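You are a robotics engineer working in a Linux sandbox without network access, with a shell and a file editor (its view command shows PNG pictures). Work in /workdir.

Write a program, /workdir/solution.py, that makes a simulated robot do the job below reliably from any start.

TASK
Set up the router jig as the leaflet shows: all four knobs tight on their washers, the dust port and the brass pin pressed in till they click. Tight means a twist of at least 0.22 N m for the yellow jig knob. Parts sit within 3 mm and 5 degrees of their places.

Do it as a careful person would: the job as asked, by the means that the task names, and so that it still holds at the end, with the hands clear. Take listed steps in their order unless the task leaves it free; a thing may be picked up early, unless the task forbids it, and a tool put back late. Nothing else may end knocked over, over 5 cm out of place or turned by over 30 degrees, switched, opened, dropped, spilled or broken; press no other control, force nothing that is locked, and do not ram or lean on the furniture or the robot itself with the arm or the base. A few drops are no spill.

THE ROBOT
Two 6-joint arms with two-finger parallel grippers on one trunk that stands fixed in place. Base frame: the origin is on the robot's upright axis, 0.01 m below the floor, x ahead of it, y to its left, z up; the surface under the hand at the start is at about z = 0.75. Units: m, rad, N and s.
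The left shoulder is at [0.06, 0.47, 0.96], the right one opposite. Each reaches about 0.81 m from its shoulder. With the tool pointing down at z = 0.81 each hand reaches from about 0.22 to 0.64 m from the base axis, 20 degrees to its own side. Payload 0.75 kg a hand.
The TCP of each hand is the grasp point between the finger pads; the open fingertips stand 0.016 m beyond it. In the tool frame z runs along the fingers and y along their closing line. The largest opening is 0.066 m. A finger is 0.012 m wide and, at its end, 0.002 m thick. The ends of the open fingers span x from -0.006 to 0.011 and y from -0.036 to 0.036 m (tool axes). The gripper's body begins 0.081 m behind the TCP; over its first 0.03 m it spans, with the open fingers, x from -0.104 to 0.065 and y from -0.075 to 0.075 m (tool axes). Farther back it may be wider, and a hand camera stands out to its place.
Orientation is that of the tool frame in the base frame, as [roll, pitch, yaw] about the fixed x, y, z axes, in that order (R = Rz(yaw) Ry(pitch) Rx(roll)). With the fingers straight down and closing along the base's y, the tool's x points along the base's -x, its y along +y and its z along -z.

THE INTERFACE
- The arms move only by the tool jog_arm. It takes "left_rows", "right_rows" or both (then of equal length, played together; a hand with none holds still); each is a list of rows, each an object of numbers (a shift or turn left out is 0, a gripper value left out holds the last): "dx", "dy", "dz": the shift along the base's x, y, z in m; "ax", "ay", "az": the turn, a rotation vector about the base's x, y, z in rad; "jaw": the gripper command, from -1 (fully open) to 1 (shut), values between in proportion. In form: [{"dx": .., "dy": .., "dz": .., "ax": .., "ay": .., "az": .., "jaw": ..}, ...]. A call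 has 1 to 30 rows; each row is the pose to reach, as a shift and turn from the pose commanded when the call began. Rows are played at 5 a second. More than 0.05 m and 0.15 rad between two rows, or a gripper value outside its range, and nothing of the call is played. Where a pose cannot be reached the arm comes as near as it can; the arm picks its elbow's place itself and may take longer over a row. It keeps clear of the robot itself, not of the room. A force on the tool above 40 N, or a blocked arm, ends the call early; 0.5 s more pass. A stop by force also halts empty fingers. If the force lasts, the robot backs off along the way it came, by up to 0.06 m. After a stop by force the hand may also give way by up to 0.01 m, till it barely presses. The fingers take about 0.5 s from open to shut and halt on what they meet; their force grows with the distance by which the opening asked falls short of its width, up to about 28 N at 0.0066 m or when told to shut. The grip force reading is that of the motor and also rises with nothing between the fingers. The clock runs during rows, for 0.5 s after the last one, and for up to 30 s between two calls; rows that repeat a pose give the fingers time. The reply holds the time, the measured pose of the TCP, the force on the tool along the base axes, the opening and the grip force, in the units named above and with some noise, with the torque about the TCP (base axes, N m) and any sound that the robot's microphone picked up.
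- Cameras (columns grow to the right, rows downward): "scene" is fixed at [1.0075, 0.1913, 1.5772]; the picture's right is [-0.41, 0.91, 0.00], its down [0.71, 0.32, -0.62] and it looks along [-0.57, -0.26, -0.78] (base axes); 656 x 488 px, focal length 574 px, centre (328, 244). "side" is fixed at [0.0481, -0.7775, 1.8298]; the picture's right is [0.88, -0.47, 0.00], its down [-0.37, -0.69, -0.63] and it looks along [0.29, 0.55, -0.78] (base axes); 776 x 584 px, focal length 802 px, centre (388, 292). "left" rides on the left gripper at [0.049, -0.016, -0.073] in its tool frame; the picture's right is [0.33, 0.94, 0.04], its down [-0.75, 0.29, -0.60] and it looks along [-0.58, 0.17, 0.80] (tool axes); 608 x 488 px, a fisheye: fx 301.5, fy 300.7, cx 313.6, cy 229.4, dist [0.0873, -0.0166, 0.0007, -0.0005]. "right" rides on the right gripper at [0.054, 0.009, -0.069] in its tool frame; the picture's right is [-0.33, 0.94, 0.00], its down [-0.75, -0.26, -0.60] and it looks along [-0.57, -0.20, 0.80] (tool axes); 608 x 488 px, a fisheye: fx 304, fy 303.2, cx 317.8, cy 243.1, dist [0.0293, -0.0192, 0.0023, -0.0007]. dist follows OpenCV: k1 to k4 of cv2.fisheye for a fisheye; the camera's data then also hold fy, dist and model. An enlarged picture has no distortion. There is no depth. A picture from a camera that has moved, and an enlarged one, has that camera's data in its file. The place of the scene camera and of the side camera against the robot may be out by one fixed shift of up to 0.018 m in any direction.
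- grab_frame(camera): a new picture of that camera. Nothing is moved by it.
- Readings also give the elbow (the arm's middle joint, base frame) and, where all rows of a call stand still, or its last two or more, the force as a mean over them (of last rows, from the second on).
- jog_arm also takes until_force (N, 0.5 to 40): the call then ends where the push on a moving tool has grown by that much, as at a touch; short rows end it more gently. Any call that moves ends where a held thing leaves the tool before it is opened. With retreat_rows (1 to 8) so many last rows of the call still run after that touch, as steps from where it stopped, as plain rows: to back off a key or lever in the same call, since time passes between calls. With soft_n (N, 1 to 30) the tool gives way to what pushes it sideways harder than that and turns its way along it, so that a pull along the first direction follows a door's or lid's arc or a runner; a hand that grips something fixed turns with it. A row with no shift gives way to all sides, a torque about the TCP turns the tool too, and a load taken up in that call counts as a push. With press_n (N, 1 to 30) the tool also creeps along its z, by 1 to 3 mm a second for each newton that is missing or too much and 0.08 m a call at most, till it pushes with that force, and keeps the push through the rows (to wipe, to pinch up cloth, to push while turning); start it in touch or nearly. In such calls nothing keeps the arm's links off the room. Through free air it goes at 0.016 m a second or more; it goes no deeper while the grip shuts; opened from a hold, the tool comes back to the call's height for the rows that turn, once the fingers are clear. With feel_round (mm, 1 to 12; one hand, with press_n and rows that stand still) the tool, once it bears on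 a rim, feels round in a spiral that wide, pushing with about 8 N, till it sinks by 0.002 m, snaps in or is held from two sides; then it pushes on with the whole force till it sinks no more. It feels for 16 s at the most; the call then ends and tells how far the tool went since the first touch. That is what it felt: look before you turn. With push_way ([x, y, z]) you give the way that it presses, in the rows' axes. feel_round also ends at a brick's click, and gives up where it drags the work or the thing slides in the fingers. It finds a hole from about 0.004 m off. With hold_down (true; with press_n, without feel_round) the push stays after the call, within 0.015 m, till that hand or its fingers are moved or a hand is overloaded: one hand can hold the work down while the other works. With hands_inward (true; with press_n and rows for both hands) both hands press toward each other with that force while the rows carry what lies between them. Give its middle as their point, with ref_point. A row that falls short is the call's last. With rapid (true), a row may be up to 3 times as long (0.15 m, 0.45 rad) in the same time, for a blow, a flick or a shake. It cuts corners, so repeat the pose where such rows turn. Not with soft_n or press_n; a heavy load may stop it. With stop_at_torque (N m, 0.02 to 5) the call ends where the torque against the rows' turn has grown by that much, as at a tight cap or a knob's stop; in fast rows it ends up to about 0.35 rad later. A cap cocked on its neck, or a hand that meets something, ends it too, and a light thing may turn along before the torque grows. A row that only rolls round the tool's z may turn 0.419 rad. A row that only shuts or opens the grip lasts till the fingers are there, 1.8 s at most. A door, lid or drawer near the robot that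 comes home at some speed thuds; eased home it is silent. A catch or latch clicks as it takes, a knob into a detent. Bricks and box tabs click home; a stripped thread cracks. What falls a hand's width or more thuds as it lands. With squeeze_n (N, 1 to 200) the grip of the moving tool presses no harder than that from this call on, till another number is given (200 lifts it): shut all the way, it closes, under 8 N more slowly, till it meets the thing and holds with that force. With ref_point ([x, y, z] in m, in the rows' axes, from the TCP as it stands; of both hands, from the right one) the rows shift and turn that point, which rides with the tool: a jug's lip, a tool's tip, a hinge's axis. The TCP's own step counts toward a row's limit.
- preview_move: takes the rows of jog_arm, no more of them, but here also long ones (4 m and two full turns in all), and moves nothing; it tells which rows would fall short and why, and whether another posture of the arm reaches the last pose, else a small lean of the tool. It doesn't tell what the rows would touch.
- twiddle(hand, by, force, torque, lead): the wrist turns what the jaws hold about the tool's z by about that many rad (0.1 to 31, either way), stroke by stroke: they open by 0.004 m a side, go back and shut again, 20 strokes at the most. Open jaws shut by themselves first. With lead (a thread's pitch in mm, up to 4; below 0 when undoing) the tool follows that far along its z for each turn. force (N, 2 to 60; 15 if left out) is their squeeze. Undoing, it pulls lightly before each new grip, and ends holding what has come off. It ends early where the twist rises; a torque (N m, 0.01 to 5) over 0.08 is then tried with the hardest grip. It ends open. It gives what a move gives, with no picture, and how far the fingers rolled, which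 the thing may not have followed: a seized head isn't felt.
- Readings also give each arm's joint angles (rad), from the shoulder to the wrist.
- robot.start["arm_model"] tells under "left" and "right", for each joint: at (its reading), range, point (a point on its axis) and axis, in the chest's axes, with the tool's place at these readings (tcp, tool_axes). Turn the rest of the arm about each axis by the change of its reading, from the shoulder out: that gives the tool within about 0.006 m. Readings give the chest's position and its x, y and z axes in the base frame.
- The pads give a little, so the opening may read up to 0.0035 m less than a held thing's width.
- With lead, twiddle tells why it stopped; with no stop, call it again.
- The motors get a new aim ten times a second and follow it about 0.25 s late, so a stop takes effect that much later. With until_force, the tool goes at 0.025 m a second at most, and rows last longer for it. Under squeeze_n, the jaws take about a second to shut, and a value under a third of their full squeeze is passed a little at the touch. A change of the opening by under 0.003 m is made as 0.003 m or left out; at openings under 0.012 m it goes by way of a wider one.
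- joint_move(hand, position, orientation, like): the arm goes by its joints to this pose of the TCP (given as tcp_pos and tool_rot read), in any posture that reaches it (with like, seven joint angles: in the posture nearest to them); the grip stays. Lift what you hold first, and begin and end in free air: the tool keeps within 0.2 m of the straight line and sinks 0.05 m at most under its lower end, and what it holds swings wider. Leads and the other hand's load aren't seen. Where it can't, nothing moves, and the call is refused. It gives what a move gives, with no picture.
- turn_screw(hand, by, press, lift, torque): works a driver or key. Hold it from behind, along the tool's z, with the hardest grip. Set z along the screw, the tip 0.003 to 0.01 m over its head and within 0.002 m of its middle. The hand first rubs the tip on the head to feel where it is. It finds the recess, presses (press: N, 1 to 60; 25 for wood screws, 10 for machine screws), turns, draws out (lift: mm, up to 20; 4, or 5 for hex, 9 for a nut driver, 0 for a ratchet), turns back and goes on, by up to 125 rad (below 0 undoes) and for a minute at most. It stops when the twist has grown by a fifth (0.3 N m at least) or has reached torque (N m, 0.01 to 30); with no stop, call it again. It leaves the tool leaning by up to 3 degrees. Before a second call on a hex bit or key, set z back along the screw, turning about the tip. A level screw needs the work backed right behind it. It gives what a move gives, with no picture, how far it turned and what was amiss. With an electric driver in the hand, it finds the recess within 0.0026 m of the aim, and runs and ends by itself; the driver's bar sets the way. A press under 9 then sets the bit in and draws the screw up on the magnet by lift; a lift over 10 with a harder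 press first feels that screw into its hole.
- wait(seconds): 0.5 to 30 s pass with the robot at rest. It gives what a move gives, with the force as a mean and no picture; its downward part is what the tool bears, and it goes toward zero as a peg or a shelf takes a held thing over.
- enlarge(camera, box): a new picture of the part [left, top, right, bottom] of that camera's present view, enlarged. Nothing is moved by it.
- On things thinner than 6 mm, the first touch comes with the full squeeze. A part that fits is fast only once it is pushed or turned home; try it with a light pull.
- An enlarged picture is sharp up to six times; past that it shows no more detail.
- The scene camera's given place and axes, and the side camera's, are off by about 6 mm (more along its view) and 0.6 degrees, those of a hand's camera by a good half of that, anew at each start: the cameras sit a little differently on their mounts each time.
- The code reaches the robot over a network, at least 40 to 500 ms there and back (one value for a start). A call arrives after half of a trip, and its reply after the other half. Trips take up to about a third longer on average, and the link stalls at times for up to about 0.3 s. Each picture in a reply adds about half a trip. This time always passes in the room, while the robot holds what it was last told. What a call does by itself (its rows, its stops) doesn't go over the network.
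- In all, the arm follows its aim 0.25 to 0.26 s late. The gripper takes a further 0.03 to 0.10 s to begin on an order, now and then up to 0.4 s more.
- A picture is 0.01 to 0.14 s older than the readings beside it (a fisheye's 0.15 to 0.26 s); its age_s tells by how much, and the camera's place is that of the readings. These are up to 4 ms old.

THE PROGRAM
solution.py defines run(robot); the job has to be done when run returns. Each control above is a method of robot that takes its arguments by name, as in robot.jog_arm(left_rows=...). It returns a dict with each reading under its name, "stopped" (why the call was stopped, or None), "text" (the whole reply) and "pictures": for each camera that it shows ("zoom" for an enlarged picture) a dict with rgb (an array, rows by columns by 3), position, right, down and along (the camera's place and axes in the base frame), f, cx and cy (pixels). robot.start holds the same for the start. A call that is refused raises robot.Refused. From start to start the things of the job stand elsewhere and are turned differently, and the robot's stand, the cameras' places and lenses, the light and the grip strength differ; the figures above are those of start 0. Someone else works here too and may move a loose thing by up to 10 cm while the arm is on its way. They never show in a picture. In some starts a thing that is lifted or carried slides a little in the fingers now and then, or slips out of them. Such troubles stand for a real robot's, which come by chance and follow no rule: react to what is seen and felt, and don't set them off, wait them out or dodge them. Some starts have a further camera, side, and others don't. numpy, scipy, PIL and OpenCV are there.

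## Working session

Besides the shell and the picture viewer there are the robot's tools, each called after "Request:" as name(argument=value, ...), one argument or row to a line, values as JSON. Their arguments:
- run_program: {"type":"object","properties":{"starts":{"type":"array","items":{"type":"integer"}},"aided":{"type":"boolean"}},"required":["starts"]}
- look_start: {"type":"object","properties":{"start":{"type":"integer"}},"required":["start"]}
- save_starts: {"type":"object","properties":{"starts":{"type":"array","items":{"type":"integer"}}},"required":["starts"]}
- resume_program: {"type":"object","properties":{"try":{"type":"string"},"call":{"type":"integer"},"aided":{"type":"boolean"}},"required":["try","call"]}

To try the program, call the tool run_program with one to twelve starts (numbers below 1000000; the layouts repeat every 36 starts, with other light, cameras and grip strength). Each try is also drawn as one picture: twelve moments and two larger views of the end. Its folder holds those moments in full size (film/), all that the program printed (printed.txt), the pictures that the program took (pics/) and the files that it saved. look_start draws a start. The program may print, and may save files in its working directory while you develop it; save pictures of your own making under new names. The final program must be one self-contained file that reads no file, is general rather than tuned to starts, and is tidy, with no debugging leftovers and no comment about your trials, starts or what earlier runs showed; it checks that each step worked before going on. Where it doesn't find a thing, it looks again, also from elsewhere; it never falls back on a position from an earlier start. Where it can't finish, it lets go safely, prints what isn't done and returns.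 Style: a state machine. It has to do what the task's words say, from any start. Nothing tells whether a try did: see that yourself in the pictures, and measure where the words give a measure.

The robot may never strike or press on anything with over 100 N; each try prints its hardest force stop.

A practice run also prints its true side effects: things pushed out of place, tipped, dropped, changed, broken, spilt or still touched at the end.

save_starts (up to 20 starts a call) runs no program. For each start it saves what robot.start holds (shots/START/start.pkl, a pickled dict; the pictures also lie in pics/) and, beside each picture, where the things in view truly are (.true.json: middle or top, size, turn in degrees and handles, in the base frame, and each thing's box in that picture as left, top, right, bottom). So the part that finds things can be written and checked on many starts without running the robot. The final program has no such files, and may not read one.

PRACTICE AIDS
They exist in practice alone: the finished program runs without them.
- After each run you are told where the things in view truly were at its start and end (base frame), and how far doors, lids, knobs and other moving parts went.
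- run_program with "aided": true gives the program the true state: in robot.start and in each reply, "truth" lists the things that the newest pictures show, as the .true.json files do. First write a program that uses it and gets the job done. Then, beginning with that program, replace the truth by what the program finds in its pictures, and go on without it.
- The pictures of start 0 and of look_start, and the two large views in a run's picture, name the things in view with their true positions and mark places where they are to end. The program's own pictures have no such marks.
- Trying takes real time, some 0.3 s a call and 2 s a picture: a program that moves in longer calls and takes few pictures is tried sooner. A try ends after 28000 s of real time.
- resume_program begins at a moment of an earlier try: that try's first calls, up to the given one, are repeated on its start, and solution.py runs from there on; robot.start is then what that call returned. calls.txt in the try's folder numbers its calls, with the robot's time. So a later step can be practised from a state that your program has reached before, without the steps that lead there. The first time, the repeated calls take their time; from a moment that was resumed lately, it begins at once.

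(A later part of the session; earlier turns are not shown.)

```bash
cd /workdir && cat src/l_hands.py | head -260
```

```text
# ---------------------------------------------------------------- looking round

SHOWN = CLEAR = 0.55
ON_TABLE = doubt([6 * MM, 6 * MM, 3 * MM], [0.08, 0.08, 0.15])
IN_HAND = doubt([1.0 * MM, 0.4 * MM, 1.0 * MM], [0.03, 0.06, 0.02])
LEVEL = doubt([5 * MM, 5 * MM, 2 * MM], [0.003, 0.003, 0.03])
ON_GUIDE = doubt([0.7 * MM, 0.7 * MM, 3 * MM], [0.04, 0.04, 0.15])
STEADY = doubt([1.5 * MM, 1.5 * MM, 0.7 * MM], [0.002, 0.002, 0.005])


def park(arm, relief):
    travel(arm, pose(arm.chain.shoulder + [0.27, -0.04 * arm.chain.side, 0.1], DOWN), relief, opening=WIDEST)


def face(arm, targets, distance, relief, variety=0):
    """Takes the hand's camera to where it shows the targets; each variety gives another such place."""
    tools, shown = viewpoints(arm, targets, [distance], relief)
    if not len(tools):
        raise Setback(f"the {arm.name} camera can't get there")
    steepness = unit((tools @ arm.mount)[:, :3, 3] - targets.mean(0))[:, 2]
    costs = 0.15 * np.abs(arm.joints(tools) - arm.reading).max(1) - 6 * shown - 4 * steepness
    costs += np.random.default_rng(variety).random(len(costs)) * min(variety, 2)
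    travel(arm, tools[costs.argmin()], relief, opening=WIDEST)


def patch(centre, half):
    return centre + lattice(*[np.linspace(-half, half, 5)] * 2, (0,))


def tour(arm, targets, relief, count):
    """Poses that show the targets from postures as unlike as can be, in a short order."""
    tools, shown = viewpoints(arm, targets, [0.2, 0.27, 0.35], relief)
    tools = tools[shown > 0.75 * shown.max(initial=0)]
    joints, chosen, order = arm.joints(tools) * [3, 3, 3, 1.5, 1.5, 1], [], []
    for _ in range(min(count, len(tools))):
        chosen.append(np.min([lengths(joints - q) for q in [joints.mean(0), *joints[chosen]]], axis=0).argmax())
    while chosen:
        order.append(min(chosen, key=lambda k: norm(joints[k] - joints[order[-1]]) if order else joints[k, 5]))
        chosen.remove(order[-1])
    return tools[order]


class Eyes:
    """The working arm, what it holds, and what its camera tells of the site."""

    def __init__(self, arms, site):
        self.arms, self.site = arms, site
        self.arm = None
        self.part = self.grasp = self.planned_grasp = None
        self.base = site.base

    def use(self, arm):
        """Makes this the working arm; the other one goes out of its way."""
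        if self.arm not in (None, arm):
            park(self.arm, self.site.relief())
        self.arm = arm

    def nearest_arm(self, point):
        return min(self.arms, key=lambda arm: norm(arm.chain.shoulder - point) - 0.04 * (arm is self.arm))

    @property
    def held_pose(self):
        return self.arm.tool @ inv(self.grasp)

    def in_the_way(self, without=()):
        """What may hide something from the working arm's camera."""
        solids = self.site.solids([*without, self.part])
        if self.part and self.part not in without:
            solids += self.site.shape(self.part.kind).solids.at(self.held_pose, 1.5 * MM)
        return solids

    def turns(self, kind, T, angles):
        return [turned(T, spin(EZ, angle * DEG), self.site.middle(kind, T)) for angle in angles]

    def see(self, part):
        """Where a loose part lies, if it is near its known place; else None."""
        shape, hiding = self.site.shape(part.kind), self.in_the_way([part])
        view = self.arm.look(apply(part.T, shape.points), 0.015)
        fit = match(shape, self.turns(part.kind, part.T, (0, -12, 12, -25, 25)), view, ON_TABLE, 0.012, hiding)
        if part.kind is FENCE:
            fit = best_of([fit, refine(shape, self.turns(FENCE, fit.T, [180])[0], [view], ON_TABLE, 7, hiding)])
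        fit = shake(shape, fit, view, hiding)
        return fit.T if fit.support > SHOWN and fit.weakest > 0.2 and fit.points > 25 else None

    def see_held(self, view=None):
        """Measures how the part lies in the fingers, where it can slide and swivel but stays between them."""
        tool, kind = self.arm.tool, self.part.kind
        if self.arm.width < 4 * MM:
            raise Setback(f"the {kind.name} is no longer in the fingers")
        shape, hiding, pads = self.site.shape(kind), self.in_the_way([self.part]), apply(tool, PAD_CENTRE)
        view = view or self.arm.look(apply(self.held_pose, shape.points), 0.012)
        across = self.planned_grasp[:3, 1]
        grasp = turned(self.grasp, rot_between(self.grasp[:3, 1], across), apply(self.grasp, PAD_CENTRE))
        expected = tool @ inv(shifted(grasp, across * (across @ (self.planned_grasp - grasp)[:3, 3])))
        to_pads = np.kron(np.eye(2), tool[:3, :3].T)
        to_pads[:3, 3:] = tool[:3, :3].T @ np.cross(np.eye(3), pads - expected[:3, 3]).T
        fit = Fit(expected)
        for axes, angles in (([EY], (0, 4, 9)), ([EY, EX, EZ, tool[2, :3]], (7, 15, 24)), ([EY], (36, 50, 70, 90))):
            guesses = [turned(expected, spin(tool[:3, :3] @ axis, side * angle * DEG), pads)
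                       for axis in axes for angle in angles for side in (1, -1)]
            other = match(shape, guesses, view, to_pads.T @ IN_HAND @ to_pads, 8 * MM, hiding)
            if other.support < SHOWN + 0.1:
                other = shake(shape, other, view, hiding, gain=0.07)
            if other.points > max(0.5 * fit.points, 25) and other.support > fit.support + 0.05:
                fit = other
            if fit.support > SHOWN + 0.1:
                break
        unmoved = norm((fit.T - expected)[:3, 3]) < 3 * MM and angle_between(fit.T[:3, 2], expected[:3, 2]) < 8 * DEG
        if fit.support < (0.4 if unmoved else SHOWN):
            raise Setback(f"the {kind.name} doesn't show in the fingers")
        self.grasp = inv(fit.T) @ tool
        if angle_between(self.grasp[:3, 1], across) > 3 * DEG or abs(across @ (self.grasp - grasp)[:3, 3]) > 2 * MM:
            self.planned_grasp = self.grasp

    def on_the_jig(self):
        """What may hide the jig, a part that may have stopped high on its studs included."""
        site = self.site
        solids = self.in_the_way([BASE, *site.mounted])
        for seat in site.seats:
            if seat.part and not seat.done:
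                solids += site.shape(seat.kind).solids.at(shifted(site.goal(seat), EZ * 0.65 * seat.depth * site.unit), MM)
        return solids

    def see_base(self, radius=0.01):
        """Measures the base anew, as the working arm has it now."""
        site, hiding = self.site, self.on_the_jig()
        view = self.arm.look(apply(site.base, site.shape(BASE).points), radius)
        guesses = self.turns(BASE, site.base, np.array([0, -1, 1, -2, 2, -3, 3]) * radius * 150)
        fit = match(site.jig(), guesses, view, LEVEL, radius, hiding)
        fit = best_of([refine(site.jig(), fit.T, [view], LEVEL, reach, hiding) for reach in (7, 32)])
        if fit.support < SHOWN or fit.points < 25:
            raise Setback("the base is not where it was")
        self.base = fit.T
        site.set_base(fit.T)

    def find_base_again(self):
        targets = apply(self.site.base, self.site.shape(BASE).inner)
        self.use(self.nearest_arm(targets.mean(0)))
        for variety in range(3):
            face(self.arm, targets[::7], 0.3, self.site.relief(), variety)
            if variety:
                fit = find_base([self.arm.look()], self.site.base[:3, 3] - EZ * BASE_HEIGHT * MM, self.site.scale)
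                if fit.support > 0.4:
                    self.site.set_base(fit.T)
            try:
                return self.see_base(0.035)
            except Setback:
                continue
        raise Setback("the base can't be found")

    def gauge(self, seat):
        """Measures the held part and the jig around it in one picture; gives the part's offset from its seat."""
        view = self.arm.look(apply(self.held_pose, self.site.shape(seat.kind).points), 0.03)
        self.see_held(view)
        fit = refine(self.site.jig(), self.base, [view], STEADY, 20, self.on_the_jig())
        if fit.support > SHOWN:
            self.base = fit.T
            self.site.set_base(fit.T)
        return self.offset(seat, self.held_pose)

    def offset(self, seat, T):
        return apply(inv(self.base), T[:3, 3]) - np.array(seat.spot) * self.site.unit

    def inspect(self, seat):
        """The pose of the part on the seat's stud or in its hole; None if it doesn't show there."""
        site, kind = self.site, seat.kind
        self.see_base()
        shape, hiding = site.shape(kind), site.solids([seat], -0.5 * MM)
        view = self.arm.look(apply(site.goal(seat), shape.points), 0.014)
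        turns = {KNOB: (0, 15, 30, 45), COMB: (0, -8, 8, -16, 16, -26, 26)}.get(kind, (0,))
        fit = Fit(self.base)
        for tilt in (0, 0.05) if kind is FENCE else (0, 0.12, 0.22):
            rotations = [spin(level(way * DEG), tilt) for way in range(0, 360, 45 if tilt else 360)]
            guesses = [self.base @ pose(np.add(seat.spot, EZ * height) * site.unit, rotation @ spin(EZ, turn * DEG))
                       for height in np.arange(0, seat.depth, 4) for turn in turns for rotation in rotations]
            starts = sorted((start for T in guesses for start in best_shifts(shape, T, view, MM, hiding, 1)),
                            key=lambda start: -start[0])
            fits = [refine(shape, T, [view], ON_GUIDE, 12, hiding) for _, T in starts[:5]]
            fit = best_of([fit] + [other for other in fits if norm(self.offset(seat, other.T)[:2]) < 2.5 * MM])
            if fit.support > 0.72:
                break
        return fit.T if fit.support > SHOWN and fit.points > 25 else None

    def identify(self, kind, T):
        """Takes a close look at what may be a part; gives how clearly it is one, and its pose."""
        site, shape = self.site, self.site.shape(kind)
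        view, hiding = self.arm.look(apply(T, shape.points), 0.018), self.in_the_way()
        spot = site.foot(kind, T)
        verdicts = [(0, T)]
        for k, lie in enumerate(kind.lies + kind.rare_lies if kind.sides > 1 else kind.lies):
            span = 360 // kind.sides if abs(lie[2, 2]) > 0.99 else 360
            guesses = (self.turns(kind, T, (0, -3, 3, 180, 177, 183)) if kind.sides == 1
                       else lying(shape, spin(EZ, np.arange(0, span, 15) * DEG) @ lie, spot))
            fit = locate(shape, guesses, view, ON_TABLE, 0.014, hiding, tries=5)
            fit = best_of([refine(shape, T, [view], ON_TABLE, 12, hiding) for T in self.turns(kind, fit.T, (0, 180))])
            if fit.support > 0.35 and fit.weakest > 0.05:
                clearness, place = self.judge(kind, shake(shape, fit, view, hiding), view, hiding)
                verdicts.append((clearness * (1 if k < len(kind.lies) else 0.85), place))
            if verdicts[-1][0] > CLEAR + 0.05:
                break
        return max(verdicts, key=lambda verdict: verdict[0])

    def judge(self, kind, fit, view, hiding):
        """How clearly a fit shows a part that rests on something, and its pose there."""
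        shape = self.site.shape(kind)
        inner = apply(fit.T, shape.inner)
        share = np.mean(view.sees(inner) & ~hiding.hide(view.eye, inner))
        T, height = self.site.grounded(kind, fit.T, view.eye)
        fair = fit.support > 0.5 and tint_match(kind, shape, fit.T, view, hiding) > 0.3 and abs(height) < 0.014
        return fit.weakest * min(share / 0.8, 1) * fair, T

    def scan(self, kinds, spot, variety):
        """Looks for missing parts of these kinds around a spot; gives the sightings that are in doubt."""
        site, doubtful = self.site, []
        self.use(self.nearest_arm(spot))
        face(self.arm, patch(spot, 0.13), 0.34, site.relief(), variety)
        view = self.arm.look(patch(spot, 0.2))
        groups = [(kind, kind.lies) for kind in kinds] + [(kind, kind.rare_lies) for kind in kinds if variety]
        for kind, lies in filter(lambda group: site.missing(group[0]), groups):
            count = site.missing(kind) + (1 + min(variety, 2)) * (lies is kind.lies)
            for score, T in candidates(kind, site.shape(kind), view, spot, 0.19, lies, count, site.odds(variety)):
                if site.missing(kind) and score > (0.06 if variety else 0.12):
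                    clearness, T = self.identify(kind, T)
                    if clearness > CLEAR + 0.1 * site.is_beyond_board(T):
                        site.add(kind, T)
                    elif clearness > CLEAR / 2:
                        doubtful.append((clearness, kind, T))
        return doubtful

    def confirm(self, kind, T, variety):
        """Looks at a doubtful sighting from nearer by."""
        site, middle = self.site, self.site.middle(kind, T)
        self.use(self.nearest_arm(middle))
        face(self.arm, apply(T, site.shape(kind).inner[::5]), 0.26, site.relief(), variety)
        clearness, T = self.identify(kind, T)
        if clearness > CLEAR - 0.04 * min(variety + 1, 3) and norm(site.middle(kind, T) - middle) < 0.012:
            site.add(kind, T)


# ---------------------------------------------------------------- handling the parts

SLIDING = (FENCE, COMB, WASHER)
HOVER = 0.03
LEAD = 1.25 * MM
SNUG, TIGHT = 0.2, 0.44
KNOB_OPENING = 0.058
PUSHES = (3, 7, 11, 14, 17, 20, 23, 26, 29, 32, 35)


class Hands(Eyes):
    """What the arms can do on the site."""

    def go(self, goal, opening=None):
        load = apply(inv(self.grasp), self.site.shape(self.part.kind).points) if self.part else None
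        travel(self.arm, goal, self.site.relief(without=[self.part]), load, opening)

    def rise(self, height=HOVER):
        self.arm.glide(raised(self.arm, self.arm.tool, height), 7 * MM)
```

```bash
cd /workdir && cat src/l_hands.py | tail -n +261
```

```text
    def lower_to(self, goal):
        arm = self.arm
        arm.glide(shifted(goal, EZ * 12 * MM))
        arm.trim(shifted(goal, EZ * 12 * MM), PAD_CENTRE, 1.0 * MM, 3)
        arm.glide(goal, 4 * MM)
        arm.trim(goal, PAD_CENTRE, 0.8 * MM, 4)

    def approach(self, part, move):
        """Goes over the part and looks at it; gives how it has to be moved from the plan to where it is seen."""
        self.use(move.arm)
        self.go(raised(move.arm, move.T @ move.grasp, HOVER), move.opening)
        T = self.see(part)
        if T is None:
            self.site.lose(part)
            raise Setback(f"the {part.kind.name} is not where it was")
        change, part.T = T @ inv(part.T), self.site.grounded(part.kind, T, T[:3, 3] + EZ, [part])[0]
        return change

    def take(self, part, move, change):
        arm = self.arm
        self.lower_to(change @ move.T @ move.grasp)
        arm.grip(0)
        if not -5.5 * MM < arm.width - move.width < 7 * MM:
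            arm.grip(move.opening)
            raise Setback(f"the fingers missed the {part.kind.name}")
        self.part, self.grasp, self.planned_grasp = part, inv(change @ move.T) @ arm.tool, move.grasp
        self.lift()
        self.see_held()

    def lift(self):
        """Raises the held part clear of all that is around it, and gently off a stud that it is on."""
        points = apply(self.held_pose, self.site.shape(self.part.kind).points)
        height = self.site.relief([self.part]).height(points, 2).max() - points[:, 2].min()
        top = self.arm.tool[2, 3] + max(HOVER, height + 0.012)
        if height > 0 and self.site.is_on_guide(self.part.kind, self.held_pose):
            self.arm.ease(shifted(self.arm.tool, EZ * height))
        self.rise(top - self.arm.tool[2, 3])

    def release(self, opening):
        part, self.part.T = self.part, self.held_pose
        self.arm.grip(opening)
        self.part = None
        return part

    def put(self, T, opening, hover=0.02):
        """Sets the held part down on the board."""
        self.go(raised(self.arm, T @ self.grasp, hover))
        if self.arm.sink(shifted(T @ self.grasp, -EZ * 2 * MM)) > 0.04:
            raise Setback(f"something is under the {self.part.kind.name}")
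        self.arm.relax()
        part = self.release(opening)
        part.T = shifted(T, (part.T - T)[:3, 3] * [1, 1, 0])
        if abs(tilt_of(T) - tilt_of(part.kind.lies[0])) > 8 * DEG:
            self.site.lose(part)
        self.rise()

    def insert(self, seat, goal):
        """Brings the held part onto its guide, and down it as far as it slides."""
        arm, site = self.arm, self.site
        on_base, depth = inv(site.base) @ goal, seat.depth * site.unit
        tip = EZ * site.shape(seat.kind).corners[:, 2].min()

        def over(height, aside=0):
            return shifted(self.base @ on_base @ self.grasp, EZ * height + aside)

        self.go(raised(arm, goal @ self.grasp, depth + 0.018))
        self.see_held()
        self.see_base()
        for attempt in range(8):
            aside = level(2.4 * attempt) * (attempt > 1) * (0.7 + 0.15 * attempt) * MM
            arm.glide(over(depth + (7 if attempt else 11) * MM), 4 * MM)
            self.gauge(seat)
            arm.trim(over(depth + 3.5 * MM, aside), apply(inv(self.grasp), tip), 0.6 * MM, 8)
            arm.ease(over(depth - 6 * MM, aside))
            if self.is_threaded(seat) and (seat.kind not in SLIDING or self.slide_down(seat, over) or self.is_threaded(seat)):
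                return
        raise Setback(f"the {seat.kind.name} doesn't go onto its place")

    def is_threaded(self, seat):
        """Looks whether the held part has found its guide."""
        offset = self.gauge(seat)
        return offset[2] < seat.depth * self.site.unit - 2.8 * MM and norm(offset[:2]) < 3.5 * MM

    def slide_down(self, seat, over):
        """Eases the held part down its stud; where it catches, lifts, levels and centres it. Tells if it got down."""
        arm, axis, aside = self.arm, self.arm.tool[:3, 2], np.zeros(3)
        least_bend = min(arm.reading[2], 0.58) - 0.04

        def aim(height):
            T = over(height, aside)
            if arm.reaches(T, -RESERVE / 2) and arm.joints(T)[2] > least_bend and angle_between(T[:3, 2], axis) < 0.12:
                return T
            return pose(T[:3, 3], arm.tool[:3, :3])

        with contextlib.suppress(Setback):
            for _ in range(7):
                arm.ease(aim(-1.5 * MM))
                height = self.gauge(seat)[2]
                if height < (4.5 if seat.kind is WASHER else 1.5) * MM:
                    return True
                height += min(0.7 * tilt_of(self.held_pose) * self.site.shape(seat.kind).corners[:, 0].max(), 5 * MM)
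                arm.glide(aim(height + 4 * MM), 2 * MM)
                aside = 0.5 * aside - self.base[:3, :2] @ self.gauge(seat)[:2].clip(-MM, MM)
                arm.trim(aim(height + 3 * MM), PAD_CENTRE, 0.7 * MM, 2)
        return False

    def press(self, seat):
        """Presses a part that stands in its hole till it clicks: a solid one on its top, a tube in a pinch."""
        height, width = np.array(seat.kind.crown) * self.site.unit
        opening = max(0.04, width + 0.018)
        spot = apply(self.site.goal(seat), EZ * (height + 6 * MM))
        arm, goal, point = pressing(self.site, self.arms, seat, spot, opening if width else 4 * MM)
        self.use(arm)
        self.go(raised(arm, goal, 0.026 if width else 0.018), opening)
        T = self.standing(seat)
        if width:
            self.lower_to(shifted(goal, apply(T, EZ * height) - apply(goal, point)))
            arm.grip(0)
            if abs(arm.width - width) > 5 * MM:
                raise Setback(f"the fingers missed the {seat.kind.name}")
            for _ in range(3):
                if self.push_home(self.straighten(seat, point), point):
                    break
            arm.grip(opening)
        else:
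            line = shifted(goal, apply(self.upright(seat, T), EZ * height) - apply(goal, point))
            arm.glide(shifted(line, EZ * 5 * MM), 3 * MM, 4 * MM)
            arm.trim(shifted(line, EZ * 4 * MM), point, 0.7 * MM, 8)
            arm.glide(line, 2 * MM)
            self.push_home(line, point)
        arm.glide(raised(arm, arm.tool, max(goal[2, 3] + 0.018 - arm.tool[2, 3], 0.02)), 4 * MM)
        arm.grip(opening)

    def standing(self, seat):
        T = self.inspect(seat)
        if T is None:
            raise Setback(f"the {seat.kind.name} doesn't show on its place")
        return T

    def upright(self, seat, T):
        """The pose at the height of T that is straight over the seat."""
        spot = apply(self.base, np.array(seat.spot) * self.site.unit + self.offset(seat, T) * EZ)
        return pose(spot, rot_between(T[:3, 2], EZ) @ T[:3, :3])

    def straighten(self, seat, point):
        """Sets the pinched part upright in its hole; gives the tool's pose for that."""
        for _ in range(3):
            T = self.standing(seat)
            line = self.upright(seat, T) @ inv(T) @ self.arm.tool
            self.arm.trim(line, point, 0.5 * MM, 4)
            if tilt_of(T) < 0.035:
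                break
        return shifted(self.arm.tool, apply(line, point) - apply(self.arm.tool, point))

    def push_home(self, line, point):
        """Presses harder and harder along the vertical, unless the tips stray from it; tells whether it clicked."""
        arm, spot = self.arm, apply(line, point)
        clicks, since, bias = arm.clicks, 0, np.zeros(3)
        with contextlib.suppress(Setback):
            for force in np.repeat(PUSHES, 2):
                drift = (apply(arm.tool, point) - spot) * [1, 1, 0]
                if since > 3 or norm(drift) > 6 * MM or norm(bias) > 16 * MM:
                    break
                bias, since = bias - 0.7 * drift, since + (arm.clicks > clicks)
                arm.push(shifted(line, bias - 0.5 * drift), point, force)
        arm.relax()
        return arm.clicks > clicks

    def regrip(self, seat):
        """Takes the knob on its stud with the wrist wound back; gives how far it is from its washer."""
        arm = self.arm
        grasp = pinches(EZ * 11 * self.site.unit, np.eye(3), [0.0], on_axis=True)[0]
        arm.roll(LOWEST[5] + 0.5 - arm.wound, 0.4)
        T = self.standing(seat)
        tools = alike(flat(apply(T, EZ * 0.012) - EZ * 0.012, heading(T[:, 0])), 6) @ grasp
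        wound = arm.chain.side * arm.joints(tools)[:, 5]
        goal = tools[np.where(wound > LOWEST[5], wound, np.inf).argmin()]
        arm.glide(goal, 4 * MM)
        arm.anchor()
        arm.trim(goal, PAD_CENTRE * [0, 1, 1], 0.6 * MM, 6)
        arm.grip(0)
        if not -4 * MM < arm.width - KNOB.grips[0].width * self.site.unit < 2 * MM:
            raise Setback("the fingers missed the knob")
        return self.offset(seat, T)[2]

    def stroke(self, gap):
        """Turns the gripped knob as far as the wrist goes, slowly near the washer; tells whether it got tight."""
        arm = self.arm
        arm.glide(shifted(arm.tool, -EZ * 2 * MM))
        free, running = (gap - 1.3 * MM) / LEAD * 2 * np.pi, True
        while running and arm.wound < HIGHEST[5] - 0.3:
            angle, pace, growth = (free, 0.25, TIGHT) if free > 1 else (2.0, 0.07, SNUG)
            angle = min(angle, HIGHEST[5] - 0.2 - arm.wound)
            running, free = arm.roll(angle, pace, stop_at_torque=growth) and arm.twist < SNUG, free - angle
        return not running and self.tighten()

    def tighten(self):
        """Turns on in small steps till the knob bears the full twist, or the base gives way to nearly that."""
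        arm, twists = self.arm, []
        while len(twists) < 24 and arm.wound < HIGHEST[5] + 0.1:
            arm.roll(0.005 + 0.05 * max(TIGHT - arm.twist, 0), 0.01)
            twists.append(arm.twist)
            if sum(twist > TIGHT for twist in twists) > 1 or sum(twist > 0.8 * TIGHT for twist in twists) > 8:
                arm.relax()
                return True
        arm.relax()
        return False

    def drag(self, arm, tools):
        """Bears on a part with the shut fingertips and draws it along through these poses."""
        self.use(arm)
        self.go(raised(arm, tools[0], HOVER), 4 * MM)
        self.lower_to(shifted(tools[0], EZ * 6 * MM))
        touch = arm.sink(shifted(tools[0], -EZ * 0.014)) - 0.014
        arm.follow(arm.joints(shifted(tools, EZ * (touch - 0.012))))
        self.rise()

    def pull(self, arm, tools):
        """Draws the base along by a stud."""
        self.use(arm)
        on_base = inv(self.site.base) @ tools
        self.go(raised(arm, tools[0], 0.045), 0.025)
        self.see_base()
        self.lower_to(self.base @ on_base[0])
        arm.grip(0)
        if not 3 * MM < arm.width < 12 * MM:
            raise Setback("the fingers missed the stud")
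        grasp = inv(self.site.base) @ arm.tool
        arm.haul(self.site.base @ on_base[1:] @ inv(on_base[0]) @ grasp)
        self.site.set_base(arm.tool @ inv(grasp))
        arm.grip(0.025)
        self.rise(0.045)
        self.find_base_again()
```

```bash
cd /workdir && cat src/m_job.py
```

```text
# ---------------------------------------------------------------- the job as a state machine

WORK_CENTRE = np.array([0.5, 0.0, 0.75])
PARTS = (FENCE, COMB, KNOB, WASHER, PORT, PIN)
TROUBLES = (Setback, ArithmeticError, LookupError, ValueError)

State = enum.Enum("State", "CALIBRATE SEARCH CHOOSE PULL DRAG TAKE CARRY PRESS TIGHTEN CHECK RECOVER FINISH END")


class Job:
    """Each state has a method of its name that does one step, checks it and returns the next state."""

    def __init__(self, robot):
        self.robot = robot
        self.arms = [Arm(robot, "left"), Arm(robot, "right")]
        self.site = self.hands = None
        self.seat = self.planner = self.move = self.sweep = None
        self.stuck = []
        self.pulls = self.drags = self.searches = self.setbacks = self.clicks_before = 0

    def run(self, state=State.CALIBRATE):
        for steps in itertools.count():
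            try:
                state = getattr(self, state.name.lower())()
            except (*TROUBLES, self.robot.Refused) as trouble:
                print(f"Setback in {state.name}: {trouble}")
                state = State.RECOVER
            if state is State.END:
                return
            if steps > 320:
                state = State.FINISH

    @property
    def clicks(self):
        return sum(arm.clicks for arm in self.arms)

    @property
    def relief(self):
        return self.site.relief() if self.site else Relief(0.87, [PLATFORM] + backdrop(flat([0.61, 0, WORK_CENTRE[2]])))

    def overview(self, arm, calibration):
        """Pictures of the arm's side of the table, and of further places till one shows the base; and its fit."""
        views, fingers = [], []
        for x, y in ((-0.06, 0.36), (0.0, 0.12), (-0.1, 0.0), (0.05, -0.15), (0.13, 0.03)):
            face(arm, patch(WORK_CENTRE + [x, -y * arm.chain.side, 0], 0.15), 0.38, self.relief, self.setbacks)
            views.append(arm.look())
            fingers.append(arm.look(apply(arm.tool, np.concatenate(finger_shape(WIDEST).clouds[::2])), 0.01))
            fit = find_base(views, WORK_CENTRE, calibration.scale) if len(views) > 2 else None
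            if fit and fit.support > 0.7:
                calibration.see_fingers(arm, fingers)
                return views, fit
        raise Setback(f"the base doesn't show to the {arm.name} camera")

    def calibrate(self):
        """Finds the base and the board, and by pictures of the base how each arm and camera truly stands."""
        calibration, relief, overviews = Calibration(self.arms), self.relief, []
        for arm in self.arms:
            park(arm, relief)
        for arm in self.arms:
            views, fit = self.overview(arm, calibration)
            base = flat(np.r_[fit.T[:2, 3], WORK_CENTRE[2] + BASE_HEIGHT * MM], heading(fit.T[:, 0]))
            shape = shape_of(BASE, calibration.scale)
            for tool in tour(arm, apply(base, shape.inner[::7]), relief, 10):
                travel(arm, tool, relief)
                calibration.see_base(arm.look(apply(base, shape.points), 0.035), base)
            park(arm, relief)
            overviews += views
        base = calibration.solve()
        overviews = [view.source[0].view(*view.source[1:]) for view in overviews]
        board = find_board(overviews, base, calibration.scale, shape.solids.at(base, 2 * MM))
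        if board.support < 0.35:
            raise Setback("the parts board doesn't show")
        self.site = Site(calibration.scale, board.T, base)
        self.hands = Hands(self.arms, self.site)
        return State.SEARCH

    def search(self):
        """Looks for a part that got lost, else for all that are missing; in each sweep from elsewhere."""
        site = self.site
        lost, site.lost = site.lost, None
        kinds = [lost.kind] if lost else PARTS
        for sweep in range(3):
            variety = sweep + 3 * self.searches * (sweep > 0)
            across = (-0.1, 0.1) if sweep != 1 else (-0.17, 0.0, 0.17)
            spots = list(apply(site.board, lattice(np.linspace(-0.36, 0.36, 4 + sweep % 2), across, (0,))))
            spots.sort(key=lambda spot: spot[1])
            if lost:
                here = np.r_[lost.T[:2, 3], site.board[2, 3]]
                spots = sorted(spots + [here], key=lambda spot: norm(spot - here))[:3 + 4 * sweep]
            if sweep and self.seat:
                spots += [site.base[:3, 3] + EZ * (sweep - 1) * 0.028]
            doubtful = [(1, lost.kind, lost.T)] if lost else []
            for spot in spots:
                if any(map(site.missing, kinds)):
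                    with contextlib.suppress(Setback):
                        doubtful += self.hands.scan(kinds, spot, variety)
            for _, kind, T in sorted(doubtful, key=lambda sighting: -sighting[0])[:10]:
                if site.missing(kind):
                    with contextlib.suppress(Setback):
                        self.hands.confirm(kind, T, variety)
            if not any(map(site.missing, kinds)):
                return State.CHOOSE
        self.searches += 1
        return State.CHOOSE

    def plan(self, parts, seat=None, keep_off=(), picks=Planner.picks):
        """Settles on the easiest way to take one of the parts to the seat, or out of the way."""
        options = []
        for part in parts:
            planner = Planner(self.site, self.arms, part, seat, keep_off)
            moves = picks(planner, part.T)
            if moves:
                move = moves[min(5 * max(part.failures + part.takes // 2 - 1, 0), len(moves) - 1)]
                options.append((move.cost + 3 * part.failures, planner, move))
        if options:
            _, self.planner, self.move = min(options, key=lambda option: option[0])
        return bool(options)

    def draw_nearer(self, seats, arms):
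        """The next state on the way to having these seats within these arms' reach; None if moving is of no use."""
        mover = Mover(self.site, self.arms, seats, arms, self.stuck)
        pulls, parts = mover.plan() if self.pulls < 14 else ([], [])
        if parts and self.plan(parts, keep_off=mover.swept(pulls)):
            return State.TAKE
        if parts:
            self.stuck += parts
            return State.CHOOSE
        for length in range(len(pulls[0].places) if pulls else 0, 1, -1):
            self.sweep = mover.grips(pulls[0].seat, pulls[0].places[:length])
            if self.sweep:
                return State.PULL
        return None

    def choose(self):
        """Decides what the next seat needs."""
        site = self.site
        todo = [seat for seat in site.seats if not seat.done]
        if not todo:
            return State.FINISH
        self.seat = seat = todo[0]
        if seat.part:
            return State.CHECK
        parts = [part for part in site.loose if part.kind is seat.kind]
        if not parts:
            return State.SEARCH if self.searches < 4 else State.FINISH
        most_tried = max(parts, key=lambda part: part.takes)
        if most_tried.takes > 3 and not seat.arm:
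            seat.arm = self.hands.nearest_arm(most_tried.T[:3, 3])
        first = [s for s in todo if s.kind in (PIN, FENCE)]
        urgent, arms = ([seat], [seat.arm]) if seat.arm else (first or todo, self.arms)
        beyond = [overreach(site, arms, place_of(site.base), s) for s in ([seat] if seat.kind is PORT else urgent)]
        state = self.draw_nearer(urgent, arms) if max(beyond) > 0.012 else None
        if state or self.plan(parts, seat):
            return state or State.TAKE
        part = min(parts, key=lambda part: part.failures)
        if seat.setbacks:
            state = self.clear_round(parts) or self.make_way(part, todo)
        if not state:
            site.lose(part)
            raise Setback(f"as the {seat.kind.name} seems to lie, there is no way to bring it to its place")
        return state

    def clear_round(self, parts):
        """The state that takes a close neighbour of one of these parts away; None if there is none to take."""
        site = self.site
        for part in parts:
            middle = site.middle(part.kind, part.T)
            gaps = [(lengths(apply(p.T, site.shape(p.kind).points) - middle).min(), p) for p in site.loose if p is not part]
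            for gap, neighbour in sorted(gaps, key=lambda pair: pair[0]):
                if gap < 0.1 and self.plan([neighbour], keep_off=[ring(circle(0.11, middle[:2]), 1)]):
                    return State.TAKE
        return None

    def make_way(self, part, todo):
        """The state that moves the part or the base so that the one can get to the other; None if nothing helps."""
        seat = self.seat
        near, far = sorted(self.arms, key=lambda arm: norm(arm.chain.shoulder - part.T[:3, 3]))
        self.planner = Planner(self.site, self.arms, part, seat)
        within_grasp = self.planner.any_picks(part.T)
        self.sweep = None if within_grasp or self.drags > 5 else self.planner.drag(near)
        state = State.DRAG if self.sweep else None if seat.arm else self.draw_nearer(todo, self.arms)
        if not state:
            seat.arm = near if within_grasp else far
            state = self.draw_nearer([seat], [seat.arm])
        if not state and part.takes < 6 and self.plan([part], seat, picks=Planner.any_picks):
            return State.TAKE
        return state

    def pull(self):
        self.pulls += 1
        self.hands.pull(*self.sweep)
        return State.CHOOSE

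    def drag(self):
        self.drags += 1
        self.hands.drag(*self.sweep)
        self.site.lose(self.planner.part)
        return State.SEARCH

    def take(self):
        part, move = self.planner.part, self.move
        middle = self.site.middle(part.kind, part.T)
        part.failures += 1
        change = self.hands.approach(part, move)
        as_planned = norm((apply(change, middle) - middle)[:2]) < 7 * MM and norm(rotvec(change)) < 0.15
        if part.failures < 4 and not (as_planned and move.arm.reaches(change @ move.T @ move.grasp, -RESERVE / 2)):
            return State.CHOOSE
        self.hands.take(part, move, change)
        part.failures -= 1
        part.takes += 1
        return State.CARRY

    def carry(self):
        """Takes the held part to its seat, or to a place from which it can be taken better."""
        hands, seat = self.hands, self.seat
        T, opening, final = self.planner.destination(hands.arm, hands.grasp)
        if not final:
            hands.put(T, opening)
            return State.SEARCH if self.site.lost else State.CHOOSE
        self.clicks_before = self.clicks
        hands.insert(seat, T)
        seat.part = hands.release(opening)
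        self.site.loose.remove(seat.part)
        hands.rise()
        return State.CHECK

    def press(self):
        self.hands.press(self.seat)
        self.seat.fast = True
        return State.CHECK

    def tighten(self):
        hands, seat = self.hands, self.seat
        top = self.site.goal(seat)[:3, 3] + EZ * 0.06
        hands.use(min(self.arms, key=lambda arm: norm(arm.chain.shoulder - top)))
        hands.go(pose(top, DOWN), KNOB_OPENING)
        for _ in range(14):
            seat.fast = hands.stroke(hands.regrip(seat))
            hands.arm.grip(KNOB_OPENING)
            if seat.fast:
                hands.rise()
                return State.CHECK
        raise Setback("the knob doesn't get tight")

    def check(self):
        """Looks whether the part sits in its place, and what it still needs."""
        hands, seat, kind = self.hands, self.seat, self.seat.kind
        fastening = State.PRESS if kind.crown else State.TIGHTEN if kind is KNOB else None
        sightings = []
        for variety in range(4):
            if variety:
                targets = apply(self.site.goal(seat), self.site.shape(kind).inner[::5])
                face(hands.arm, targets, 0.2, self.relief, variety + seat.setbacks)
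            T = hands.inspect(seat)
            if T is None:
                continue
            if fastening and not seat.fast:
                return fastening
            if self.is_home(T):
                seat.done = True
                print(f"The {kind.name} is in its place.")
                return State.CHOOSE
            sightings.append(T)
            if fastening or len(sightings) > 1:
                break
        seat.fast = False
        if not sightings:
            self.site.lose(seat.part)
            seat.part = None
            raise Setback(f"the {kind.name} is not in its place")
        if not fastening:
            self.site.loose.append(Part(kind, sightings[0]))
            seat.part = None
        raise Setback(f"the {kind.name} is not down yet")

    def is_home(self, T):
        """Tells whether a part at T is down in the seat; one that wasn't heard to click has to show it plainly."""
        height = self.hands.offset(self.seat, T)[2]
        if not self.seat.kind.crown:
            return height < (4 if self.seat.kind.sides == 1 else 2.2) * MM
        if self.clicks > self.clicks_before:
            return height < 3.5 * MM
        return height < 1.2 * MM and tilt_of(T) < 0.05 and self.seat.setbacks > 1

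    def recover(self):
        """Gets clear after a setback, lays down what is held, and takes stock."""
        hands, seat = self.hands, self.seat
        self.setbacks += 1
        if seat:
            seat.setbacks += 1
        if self.setbacks > (40 if hands else 3) or (seat and seat.setbacks > 12):
            return State.FINISH
        if not hands:
            return State.CALIBRATE
        if hands.part and hands.arm.width < 4 * MM:
            self.site.lose(hands.release(0.02))
        if hands.part:
            self.lay_down()
        else:
            hands.arm.grip(max(hands.arm.opening, hands.arm.width + 0.012))
            hands.rise(0.04)
        hands.find_base_again()
        return State.SEARCH if self.site.lost else State.CHOOSE

    def lay_down(self):
        """Sets the held part on the board: properly if that can be done, else as it lies in the fingers."""
        hands, part = self.hands, self.hands.part
        hands.lift()
        with contextlib.suppress(Setback):
            hands.see_held()
        part.failures += 1
        planner = Planner(self.site, self.arms, part, self.planner.seat)
        hands.put(*planner.destination(hands.arm, hands.grasp, allow_seat=False)[:2])

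    def finish(self):
        """Lets go of what is held, clears the hands away and tells what isn't done."""
        steps = [functools.partial(park, arm, self.relief) for arm in self.arms]
        if self.hands and self.hands.part:
            steps.insert(0, self.lay_down)
        for step in steps:
            try:
                step()
            except (*TROUBLES, self.robot.Refused) as trouble:
                print(f"Setback in FINISH: {trouble}")
        undone = [seat.kind.name for seat in (self.site.seats if self.site else seats_in_order()) if not seat.done]
        print("Not done: " + ", ".join(undone) if undone else "The jig is set up.")
        return State.END


def run(robot):
    Job(robot).run()
```

```bash
cd /workdir && cat src/j_plan.py
```

```text
# ---------------------------------------------------------------- choosing grasps and places

HOP = 6.0
MOST_LEAN = 58 * DEG
SKEWS = lattice((0, -10, 10, -20, 20), (0, -6, 6, -12, 12)) * DEG
FINGER_GAPS = ((5.5 * MM, 4, 0.0), (4.0 * MM, 2, 1.5), (2.8 * MM, 0, 4.0))


def alike(T, sides):
    """The poses that differ from T only by a turn that leaves the part looking the same."""
    return T @ flat((0, 0, 0), np.arange(sides) * 2 * np.pi / sides)


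def settled(kind, T):
    """A round part that lies on its side is turned so that its x points up."""
    if kind.sides == ROUND and abs(T[2, 2]) < 0.97:
        return T @ flat((0, 0, 0), heading(T[2, :2]))
    return T


def tool_costs(arm, tools, width, relief, rise=0.0):
    """How awkward each tool pose is, infinite where it can't be taken, and the opening to come with."""
    shape, tools = tools.shape[:-2], tools.reshape(-1, 4, 4)
    costs, openings = np.full(len(tools), np.inf), np.zeros(len(tools))
    wrists = lengths(tools[:, :3, 3] - tools[:, :3, 2] * WRIST - arm.chain.shoulder)
    index = np.flatnonzero((-tools[:, 2, 2] >= np.cos(MOST_LEAN)) & (np.abs(tools[:, 2, 1]) < 0.3) & (wrists < 0.61))
    q = arm.joints(np.array([tools[index], shifted(tools[index], EZ * (rise + 8 * MM))]))
    margin = np.minimum(q - LOWEST, HIGHEST - q).min((0, 2))
    index, q, margin = index[margin > 0], q[0, margin > 0], margin[margin > 0]
    base = (1.5 * (1 - tools[index, 2, 2] ** 2) + 6 * np.abs(tools[index, 2, 1]) + 3 * np.exp(-margin / 0.07)
            + np.exp((0.4 - q[:, 2]) / 0.2) + 0.1 * np.abs(q[:, 3]) + 0.05 * np.abs(q[:, 5]))
    for gap, wider, extra in FINGER_GAPS:
        opening = min(width + 2 * gap, WIDEST)
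        todo = costs[index] > base + extra
        room = relief.room(tools[index[todo]], opening, wider=wider)
        cost = np.where(room > -2 * MM, base[todo] + extra + np.maximum(-room, 0) / MM, np.inf)
        better = cost < costs[index[todo]]
        costs[index[todo][better]], openings[index[todo][better]] = cost[better], opening
    return costs.reshape(shape), openings.reshape(shape)


def pressing(site, arms, seat, spot, opening):
    """The arm, the tool's pose and the point of its tips with which to press at a spot, as upright as can be.

    A pinch closes across the arm's reach, where the arm gives most, and so keeps the part from tipping that way."""
    lean, yaw = lattice(np.array([0, -6, 6, -10, 10, -14, 14, -18, 18, -24, 24, -30, 30]), np.arange(24) * 15).T * DEG
    rotations, pinched = spin(EZ, yaw) @ spin(EY, lean) @ DOWN, seat.kind.crown[1] > 0
    corner = np.sign(rotations[:, 2, :1].round(3)) * (not pinched)
    points = (np.array([np.mean(TIP_EDGE), 0, TIP]) + corner * EX * 4.5) * MM
    tools = pose(spot - (rotations @ points[..., None])[..., 0], rotations)
    costs = np.array([tool_costs(arm, tools, opening, site.relief([seat]), 0.013)[0] + 6 * np.abs(lean)
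                      + 3 * pinched * np.abs(rotations[:, :, 1] @ unit(spot - arm.chain.shoulder)) for arm in arms])
    a, k = np.unravel_index(costs.argmin(), costs.shape)
    if np.isinf(costs[a, k]):
        raise Setback("no arm can press there")
    return arms[a], tools[k], points[k]


@dataclass
class Move:
    """A grasp of one arm on a part, with the part's pose as it will be in the shut fingers."""
    cost: float
    arm: Arm
    T: np.ndarray
    grasp: np.ndarray
    opening: float
    width: float


class Planner:
    """Finds how a part gets to its seat, or out of the way, with as few put-downs as can be."""

    def __init__(self, site, arms, part, seat=None, keep_off=()):
        self.site, self.arms, self.part, self.seat, self.kind = site, arms, part, seat, part.kind
        self.keep_off = list(keep_off)
        self.relief = site.relief(without=[part])
        self.grasps, self.widths, self.extra = grasps_of(self.kind, site.scale)

    def costs(self, arm, tools, widths, rise=0.0):
        """The costs and the openings of tool poses in rows, with a width for each column."""
        costs, openings = np.zeros((2, *tools.shape[:-2]))
        for width in np.unique(widths):
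            same = np.equal(widths, width)
            costs[..., same], openings[..., same] = tool_costs(arm, tools[..., same, :, :], width, self.relief, rise)
        return costs, openings

    def table(self, arm, poses, rise=0.0):
        """The cost of each grasp on the part at the best one of each group of poses."""
        return self.costs(arm, poses[..., None, :, :] @ self.grasps, self.widths, rise)[0].min(-2) + self.extra

    @property
    def goals(self):
        """The part's poses in its seat, and how far above them it has to come."""
        return alike(self.site.goal(self.seat), ROUND if self.kind.sides > 1 else 1), self.seat.depth * self.site.unit

    def rests(self):
        """Free level places on the board or just before it, each as a group of equal poses, and their costs."""
        site, kind, shape = self.site, self.kind, self.site.shape(self.kind)
        upright, rest = kind.lies[0][2, 2] > 0.9, lying(shape, kind.lies[0], np.zeros(3))
        turns = 1 if upright and kind.sides > 1 else 24 if kind is FENCE else 12
        step = 0.015 if kind is FENCE else 0.025 if turns == 1 else 0.035
        x, y, yaw = lattice(np.arange(-0.39, 0.391, step), np.arange(-0.21, 0.22, step), np.arange(turns) / turns).T
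        poses = site.board @ flat(np.c_[x, y, 0 * x] * site.scale, yaw * 2 * np.pi) @ rest
        probes = shape.points[::max(1, len(shape.points) // 80)]
        core = apply(inv(site.board) @ poses, probes * (0.7 if kind is FENCE else 1.0))
        inside = (np.abs(core[..., :2]) < np.array([412, 157]) * site.unit).all((1, 2))
        before = (turns == 1) & (np.abs(y) > 0.19) & (poses[:, 0, 3] > 0.285) & (poses[:, 0, 3] < site.board[0, 3])
        poses = np.r_[poses[inside], shifted(poses[before], -EZ * BOARD_HEIGHT * site.unit)]
        points, banned = apply(poses, probes), Relief(0, self.keep_off)
        levels = np.repeat([site.board[2, 3], site.table], [inside.sum(), before.sum()])
        free = [(self.relief.height(points, gap).max(1) < levels + MM) & (banned.height(points, gap).max(1) == 0)
                for gap in (8, 24)]
        costs = 1.5 * ~free[1] + 2 * (levels == site.table) + 2 * lengths(poses[:, :2, 3] - self.part.T[:2, 3])
        chosen = np.random.default_rng(self.part.failures + self.part.takes // 3).permutation(np.flatnonzero(free[0]))[:500]
        return poses[chosen, None] @ alike(np.eye(4), ROUND // 2 if turns == 1 else 1), costs[chosen]

    def onward(self):
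        """What is left to pay from each resting place, and from each arm's each grasp if it is put down."""
        poses, place_costs = self.rests
        if not len(poses):
            return place_costs, [np.full(len(self.grasps), np.inf) for _ in self.arms]
        tables = [self.table(arm, poses) for arm in self.arms]
        direct = [self.table(arm, *self.goals) for arm in self.arms] if self.seat else None
        left, by_grasp = place_costs, direct
        for _ in range(3 if self.seat else 1):
            if self.seat:
                left = place_costs + HOP + np.min([(t + g).min(1) for t, g in zip(tables, by_grasp)], axis=0)
            via = [(table + left[:, None]).min(0) for table in tables]
            by_grasp = np.minimum(direct, via) if self.seat else via
        return left, via

    def skewed(self, poses, yaw, roll):
        """The grasps' tool poses with the line of the pinch turned and tilted, their widths and their costs."""
        tools = poses[:, None] @ self.grasps
        pads = apply(tools, PAD_CENTRE[None])[..., 0, :]
        frames = flat(pads, np.arctan2(tools[..., 1, 1], tools[..., 0, 1]))
        tools = frames @ pose(rotation=spin(EZ, yaw) @ spin(EY, roll)) @ np.linalg.inv(frames) @ tools
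        top = apply(poses[0], self.site.shape(self.kind).corners)[:, 2].max()
        shallow = np.maximum(pads[..., 2] + self.widths / 2 * np.sin(abs(roll)) - top, 0) / MM
        widths = self.widths / np.cos(yaw) + 0.016 * np.tan(abs(yaw))
        return tools, widths, self.extra + shallow ** 2 / 3 + 15 * (abs(yaw) + abs(roll))

    def picks(self, T):
        """The ways to take the part up from T, the best first."""
        poses = alike(settled(self.kind, T), self.kind.sides)
        rests = [self.table(arm, *self.goals) if self.seat else np.inf for arm in self.arms]
        moves = self.moves(poses, SKEWS[:1], rests)
        if not moves or moves[0].cost > HOP + 2:
            moves = self.moves(poses, SKEWS, [np.minimum(rest, via) for rest, via in zip(rests, self.onward[1])])
        return moves

    def any_picks(self, T):
        """The ways to take the part up at all, those first after which it can be let go most nearly as it should lie."""
        from_above = -self.grasps[:, :3, 2] @ self.kind.lies[0][2]
        return self.moves(alike(settled(self.kind, T), self.kind.sides), SKEWS, [20 * (1 - from_above)] * len(self.arms))

    def moves(self, poses, skews, rests):
        moves = []
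        for skew, (arm, rest) in itertools.product(skews, zip(self.arms, rests)):
            tools, widths, extra = self.skewed(poses, *skew)
            costs, openings = self.costs(arm, tools, widths)
            totals = costs + extra + rest + np.maximum(widths + 4 * MM - WIDEST, 0) / MM
            for v, g in zip(*np.unravel_index(np.argsort(totals, axis=None)[:20], totals.shape)):
                if np.isfinite(totals[v, g]):
                    grasp = inv(poses[v]) @ tools[v, g]
                    moves.append(Move(totals[v, g], arm, poses[v], grasp, openings[v, g], self.widths[g]))
        return sorted(moves, key=lambda move: move.cost)

    def drag(self, arm):
        """The arm and its tool's poses for drawing the part nearer with the shut fingertips on its top; or None."""
        site, T, shape = self.site, self.part.T, self.site.shape(self.kind)
        size = np.ptp(shape.corners, axis=0)
        ends = site.middle(self.kind, T) + np.outer((-0.28, 0.28), T[:3, size.argmax()] * size.max())
        spot = min(ends, key=lambda end: norm(end - arm.chain.shoulder))
        spot[2], outward = site.relief().height(spot), heading(spot - arm.chain.shoulder)
        lean, flip = lattice(np.arange(0, 57, 4) * DEG, (0, np.pi)).T
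        rotations = spin(EZ, outward) @ spin(EY, -lean) @ spin(EZ, flip) @ DOWN
        tips = (rotations[..., 2] * TIP + rotations[..., 0] * np.where(rotations[:, 2:, 0] > 0, *TIP_EDGE)) * MM
        options = [(np.inf, None)]
        for swing in np.linspace(-1.05, 1.05, 7):
            shifts = -np.outer(np.linspace(0, 0.07, 8), level(outward + swing))[:, None]
            if self.relief.height(apply(T, shape.points) + shifts, 6).max() < site.board[2, 3] + MM:
                tools = pose(spot + shifts - tips, rotations)
                costs = tool_costs(arm, shifted(tools, -EZ * 5 * MM), 0, self.relief)[0].max(0) + abs(swing)
                options.append((costs.min(), (arm, tools[:, costs.argmin()])))
        return min(options, key=lambda option: option[0])[1]

    def hidden(self, arm, T, grasp):
        """The share of the held part at T that other things hide from the hand's camera."""
        points = apply(T, self.site.shape(self.kind).inner)
        return self.site.solids([self.part]).hide((T @ grasp @ arm.mount)[:3, 3], points).mean() ** 2

    def destination(self, arm, grasp, allow_seat=True):
        """Where to take the part that is held so: its pose, the opening to leave with, and whether it is the seat."""
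        best, widths = (np.inf, None, None, False), [arm.width + 1.5 * MM]
        if self.seat and allow_seat:
            goals, rise = self.goals
            costs, openings = self.costs(arm, goals[:, None] @ grasp, widths, rise)
            for k in np.flatnonzero(np.isfinite(costs)):
                costs[k] += 20 * self.hidden(arm, shifted(goals[k], EZ * rise), grasp) - 2 * max(self.part.takes - 2, 0)
            best = (costs.min(), goals[costs.argmin()], openings.flat[costs.argmin()], True)
        if best[0] > HOP + 2 and len(self.rests[0]):
            poses = alike(self.rests[0][:, :1], ROUND if self.kind.sides > 1 else 1)
            costs, openings = self.costs(arm, poses[:, :, None] @ grasp, widths)
            costs = costs[..., 0] + np.minimum(self.onward[0], 60 + self.rests[1])[:, None]
            k = np.unravel_index(costs.argmin(), costs.shape)
            best = min(best, (costs[k], poses[k], openings[k][0], False), key=lambda option: option[0])
        return best[1:] if np.isfinite(best[0]) else (*self.makeshift(arm, grasp), False)

    def makeshift(self, arm, grasp):
        """The pose nearest to a proper rest in which the part can be let go, and the opening for that."""
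        rests = self.rests[0][np.argsort(np.minimum(self.onward[0], 60 + self.rests[1]))[:120], 0]
        rests = alike(rests[:, None], min(self.kind.sides, 12)).reshape(-1, 4, 4)
        spots = self.site.foot(self.kind, rests)
        for tilt, height in itertools.product((0, 10, 20, 35, 50, 70, 90), (0, 0.005, 0.012)):
            tips = [spin(level(way * DEG), tilt * DEG) for way in range(0, 360, 45 if tilt else 360)]
            poses = np.concatenate([lying(self.site.shape(self.kind), tip @ rests[:, :3, :3], spots + EZ * height)
                                    for tip in tips])
            costs, openings = self.costs(arm, poses[:, None] @ grasp, [arm.width])
            if np.isfinite(costs.min(initial=np.inf)):
                return poses[costs.argmin()], openings.flat[costs.argmin()]
        raise Setback(f"there is no room to lay the {self.kind.name} down")
```

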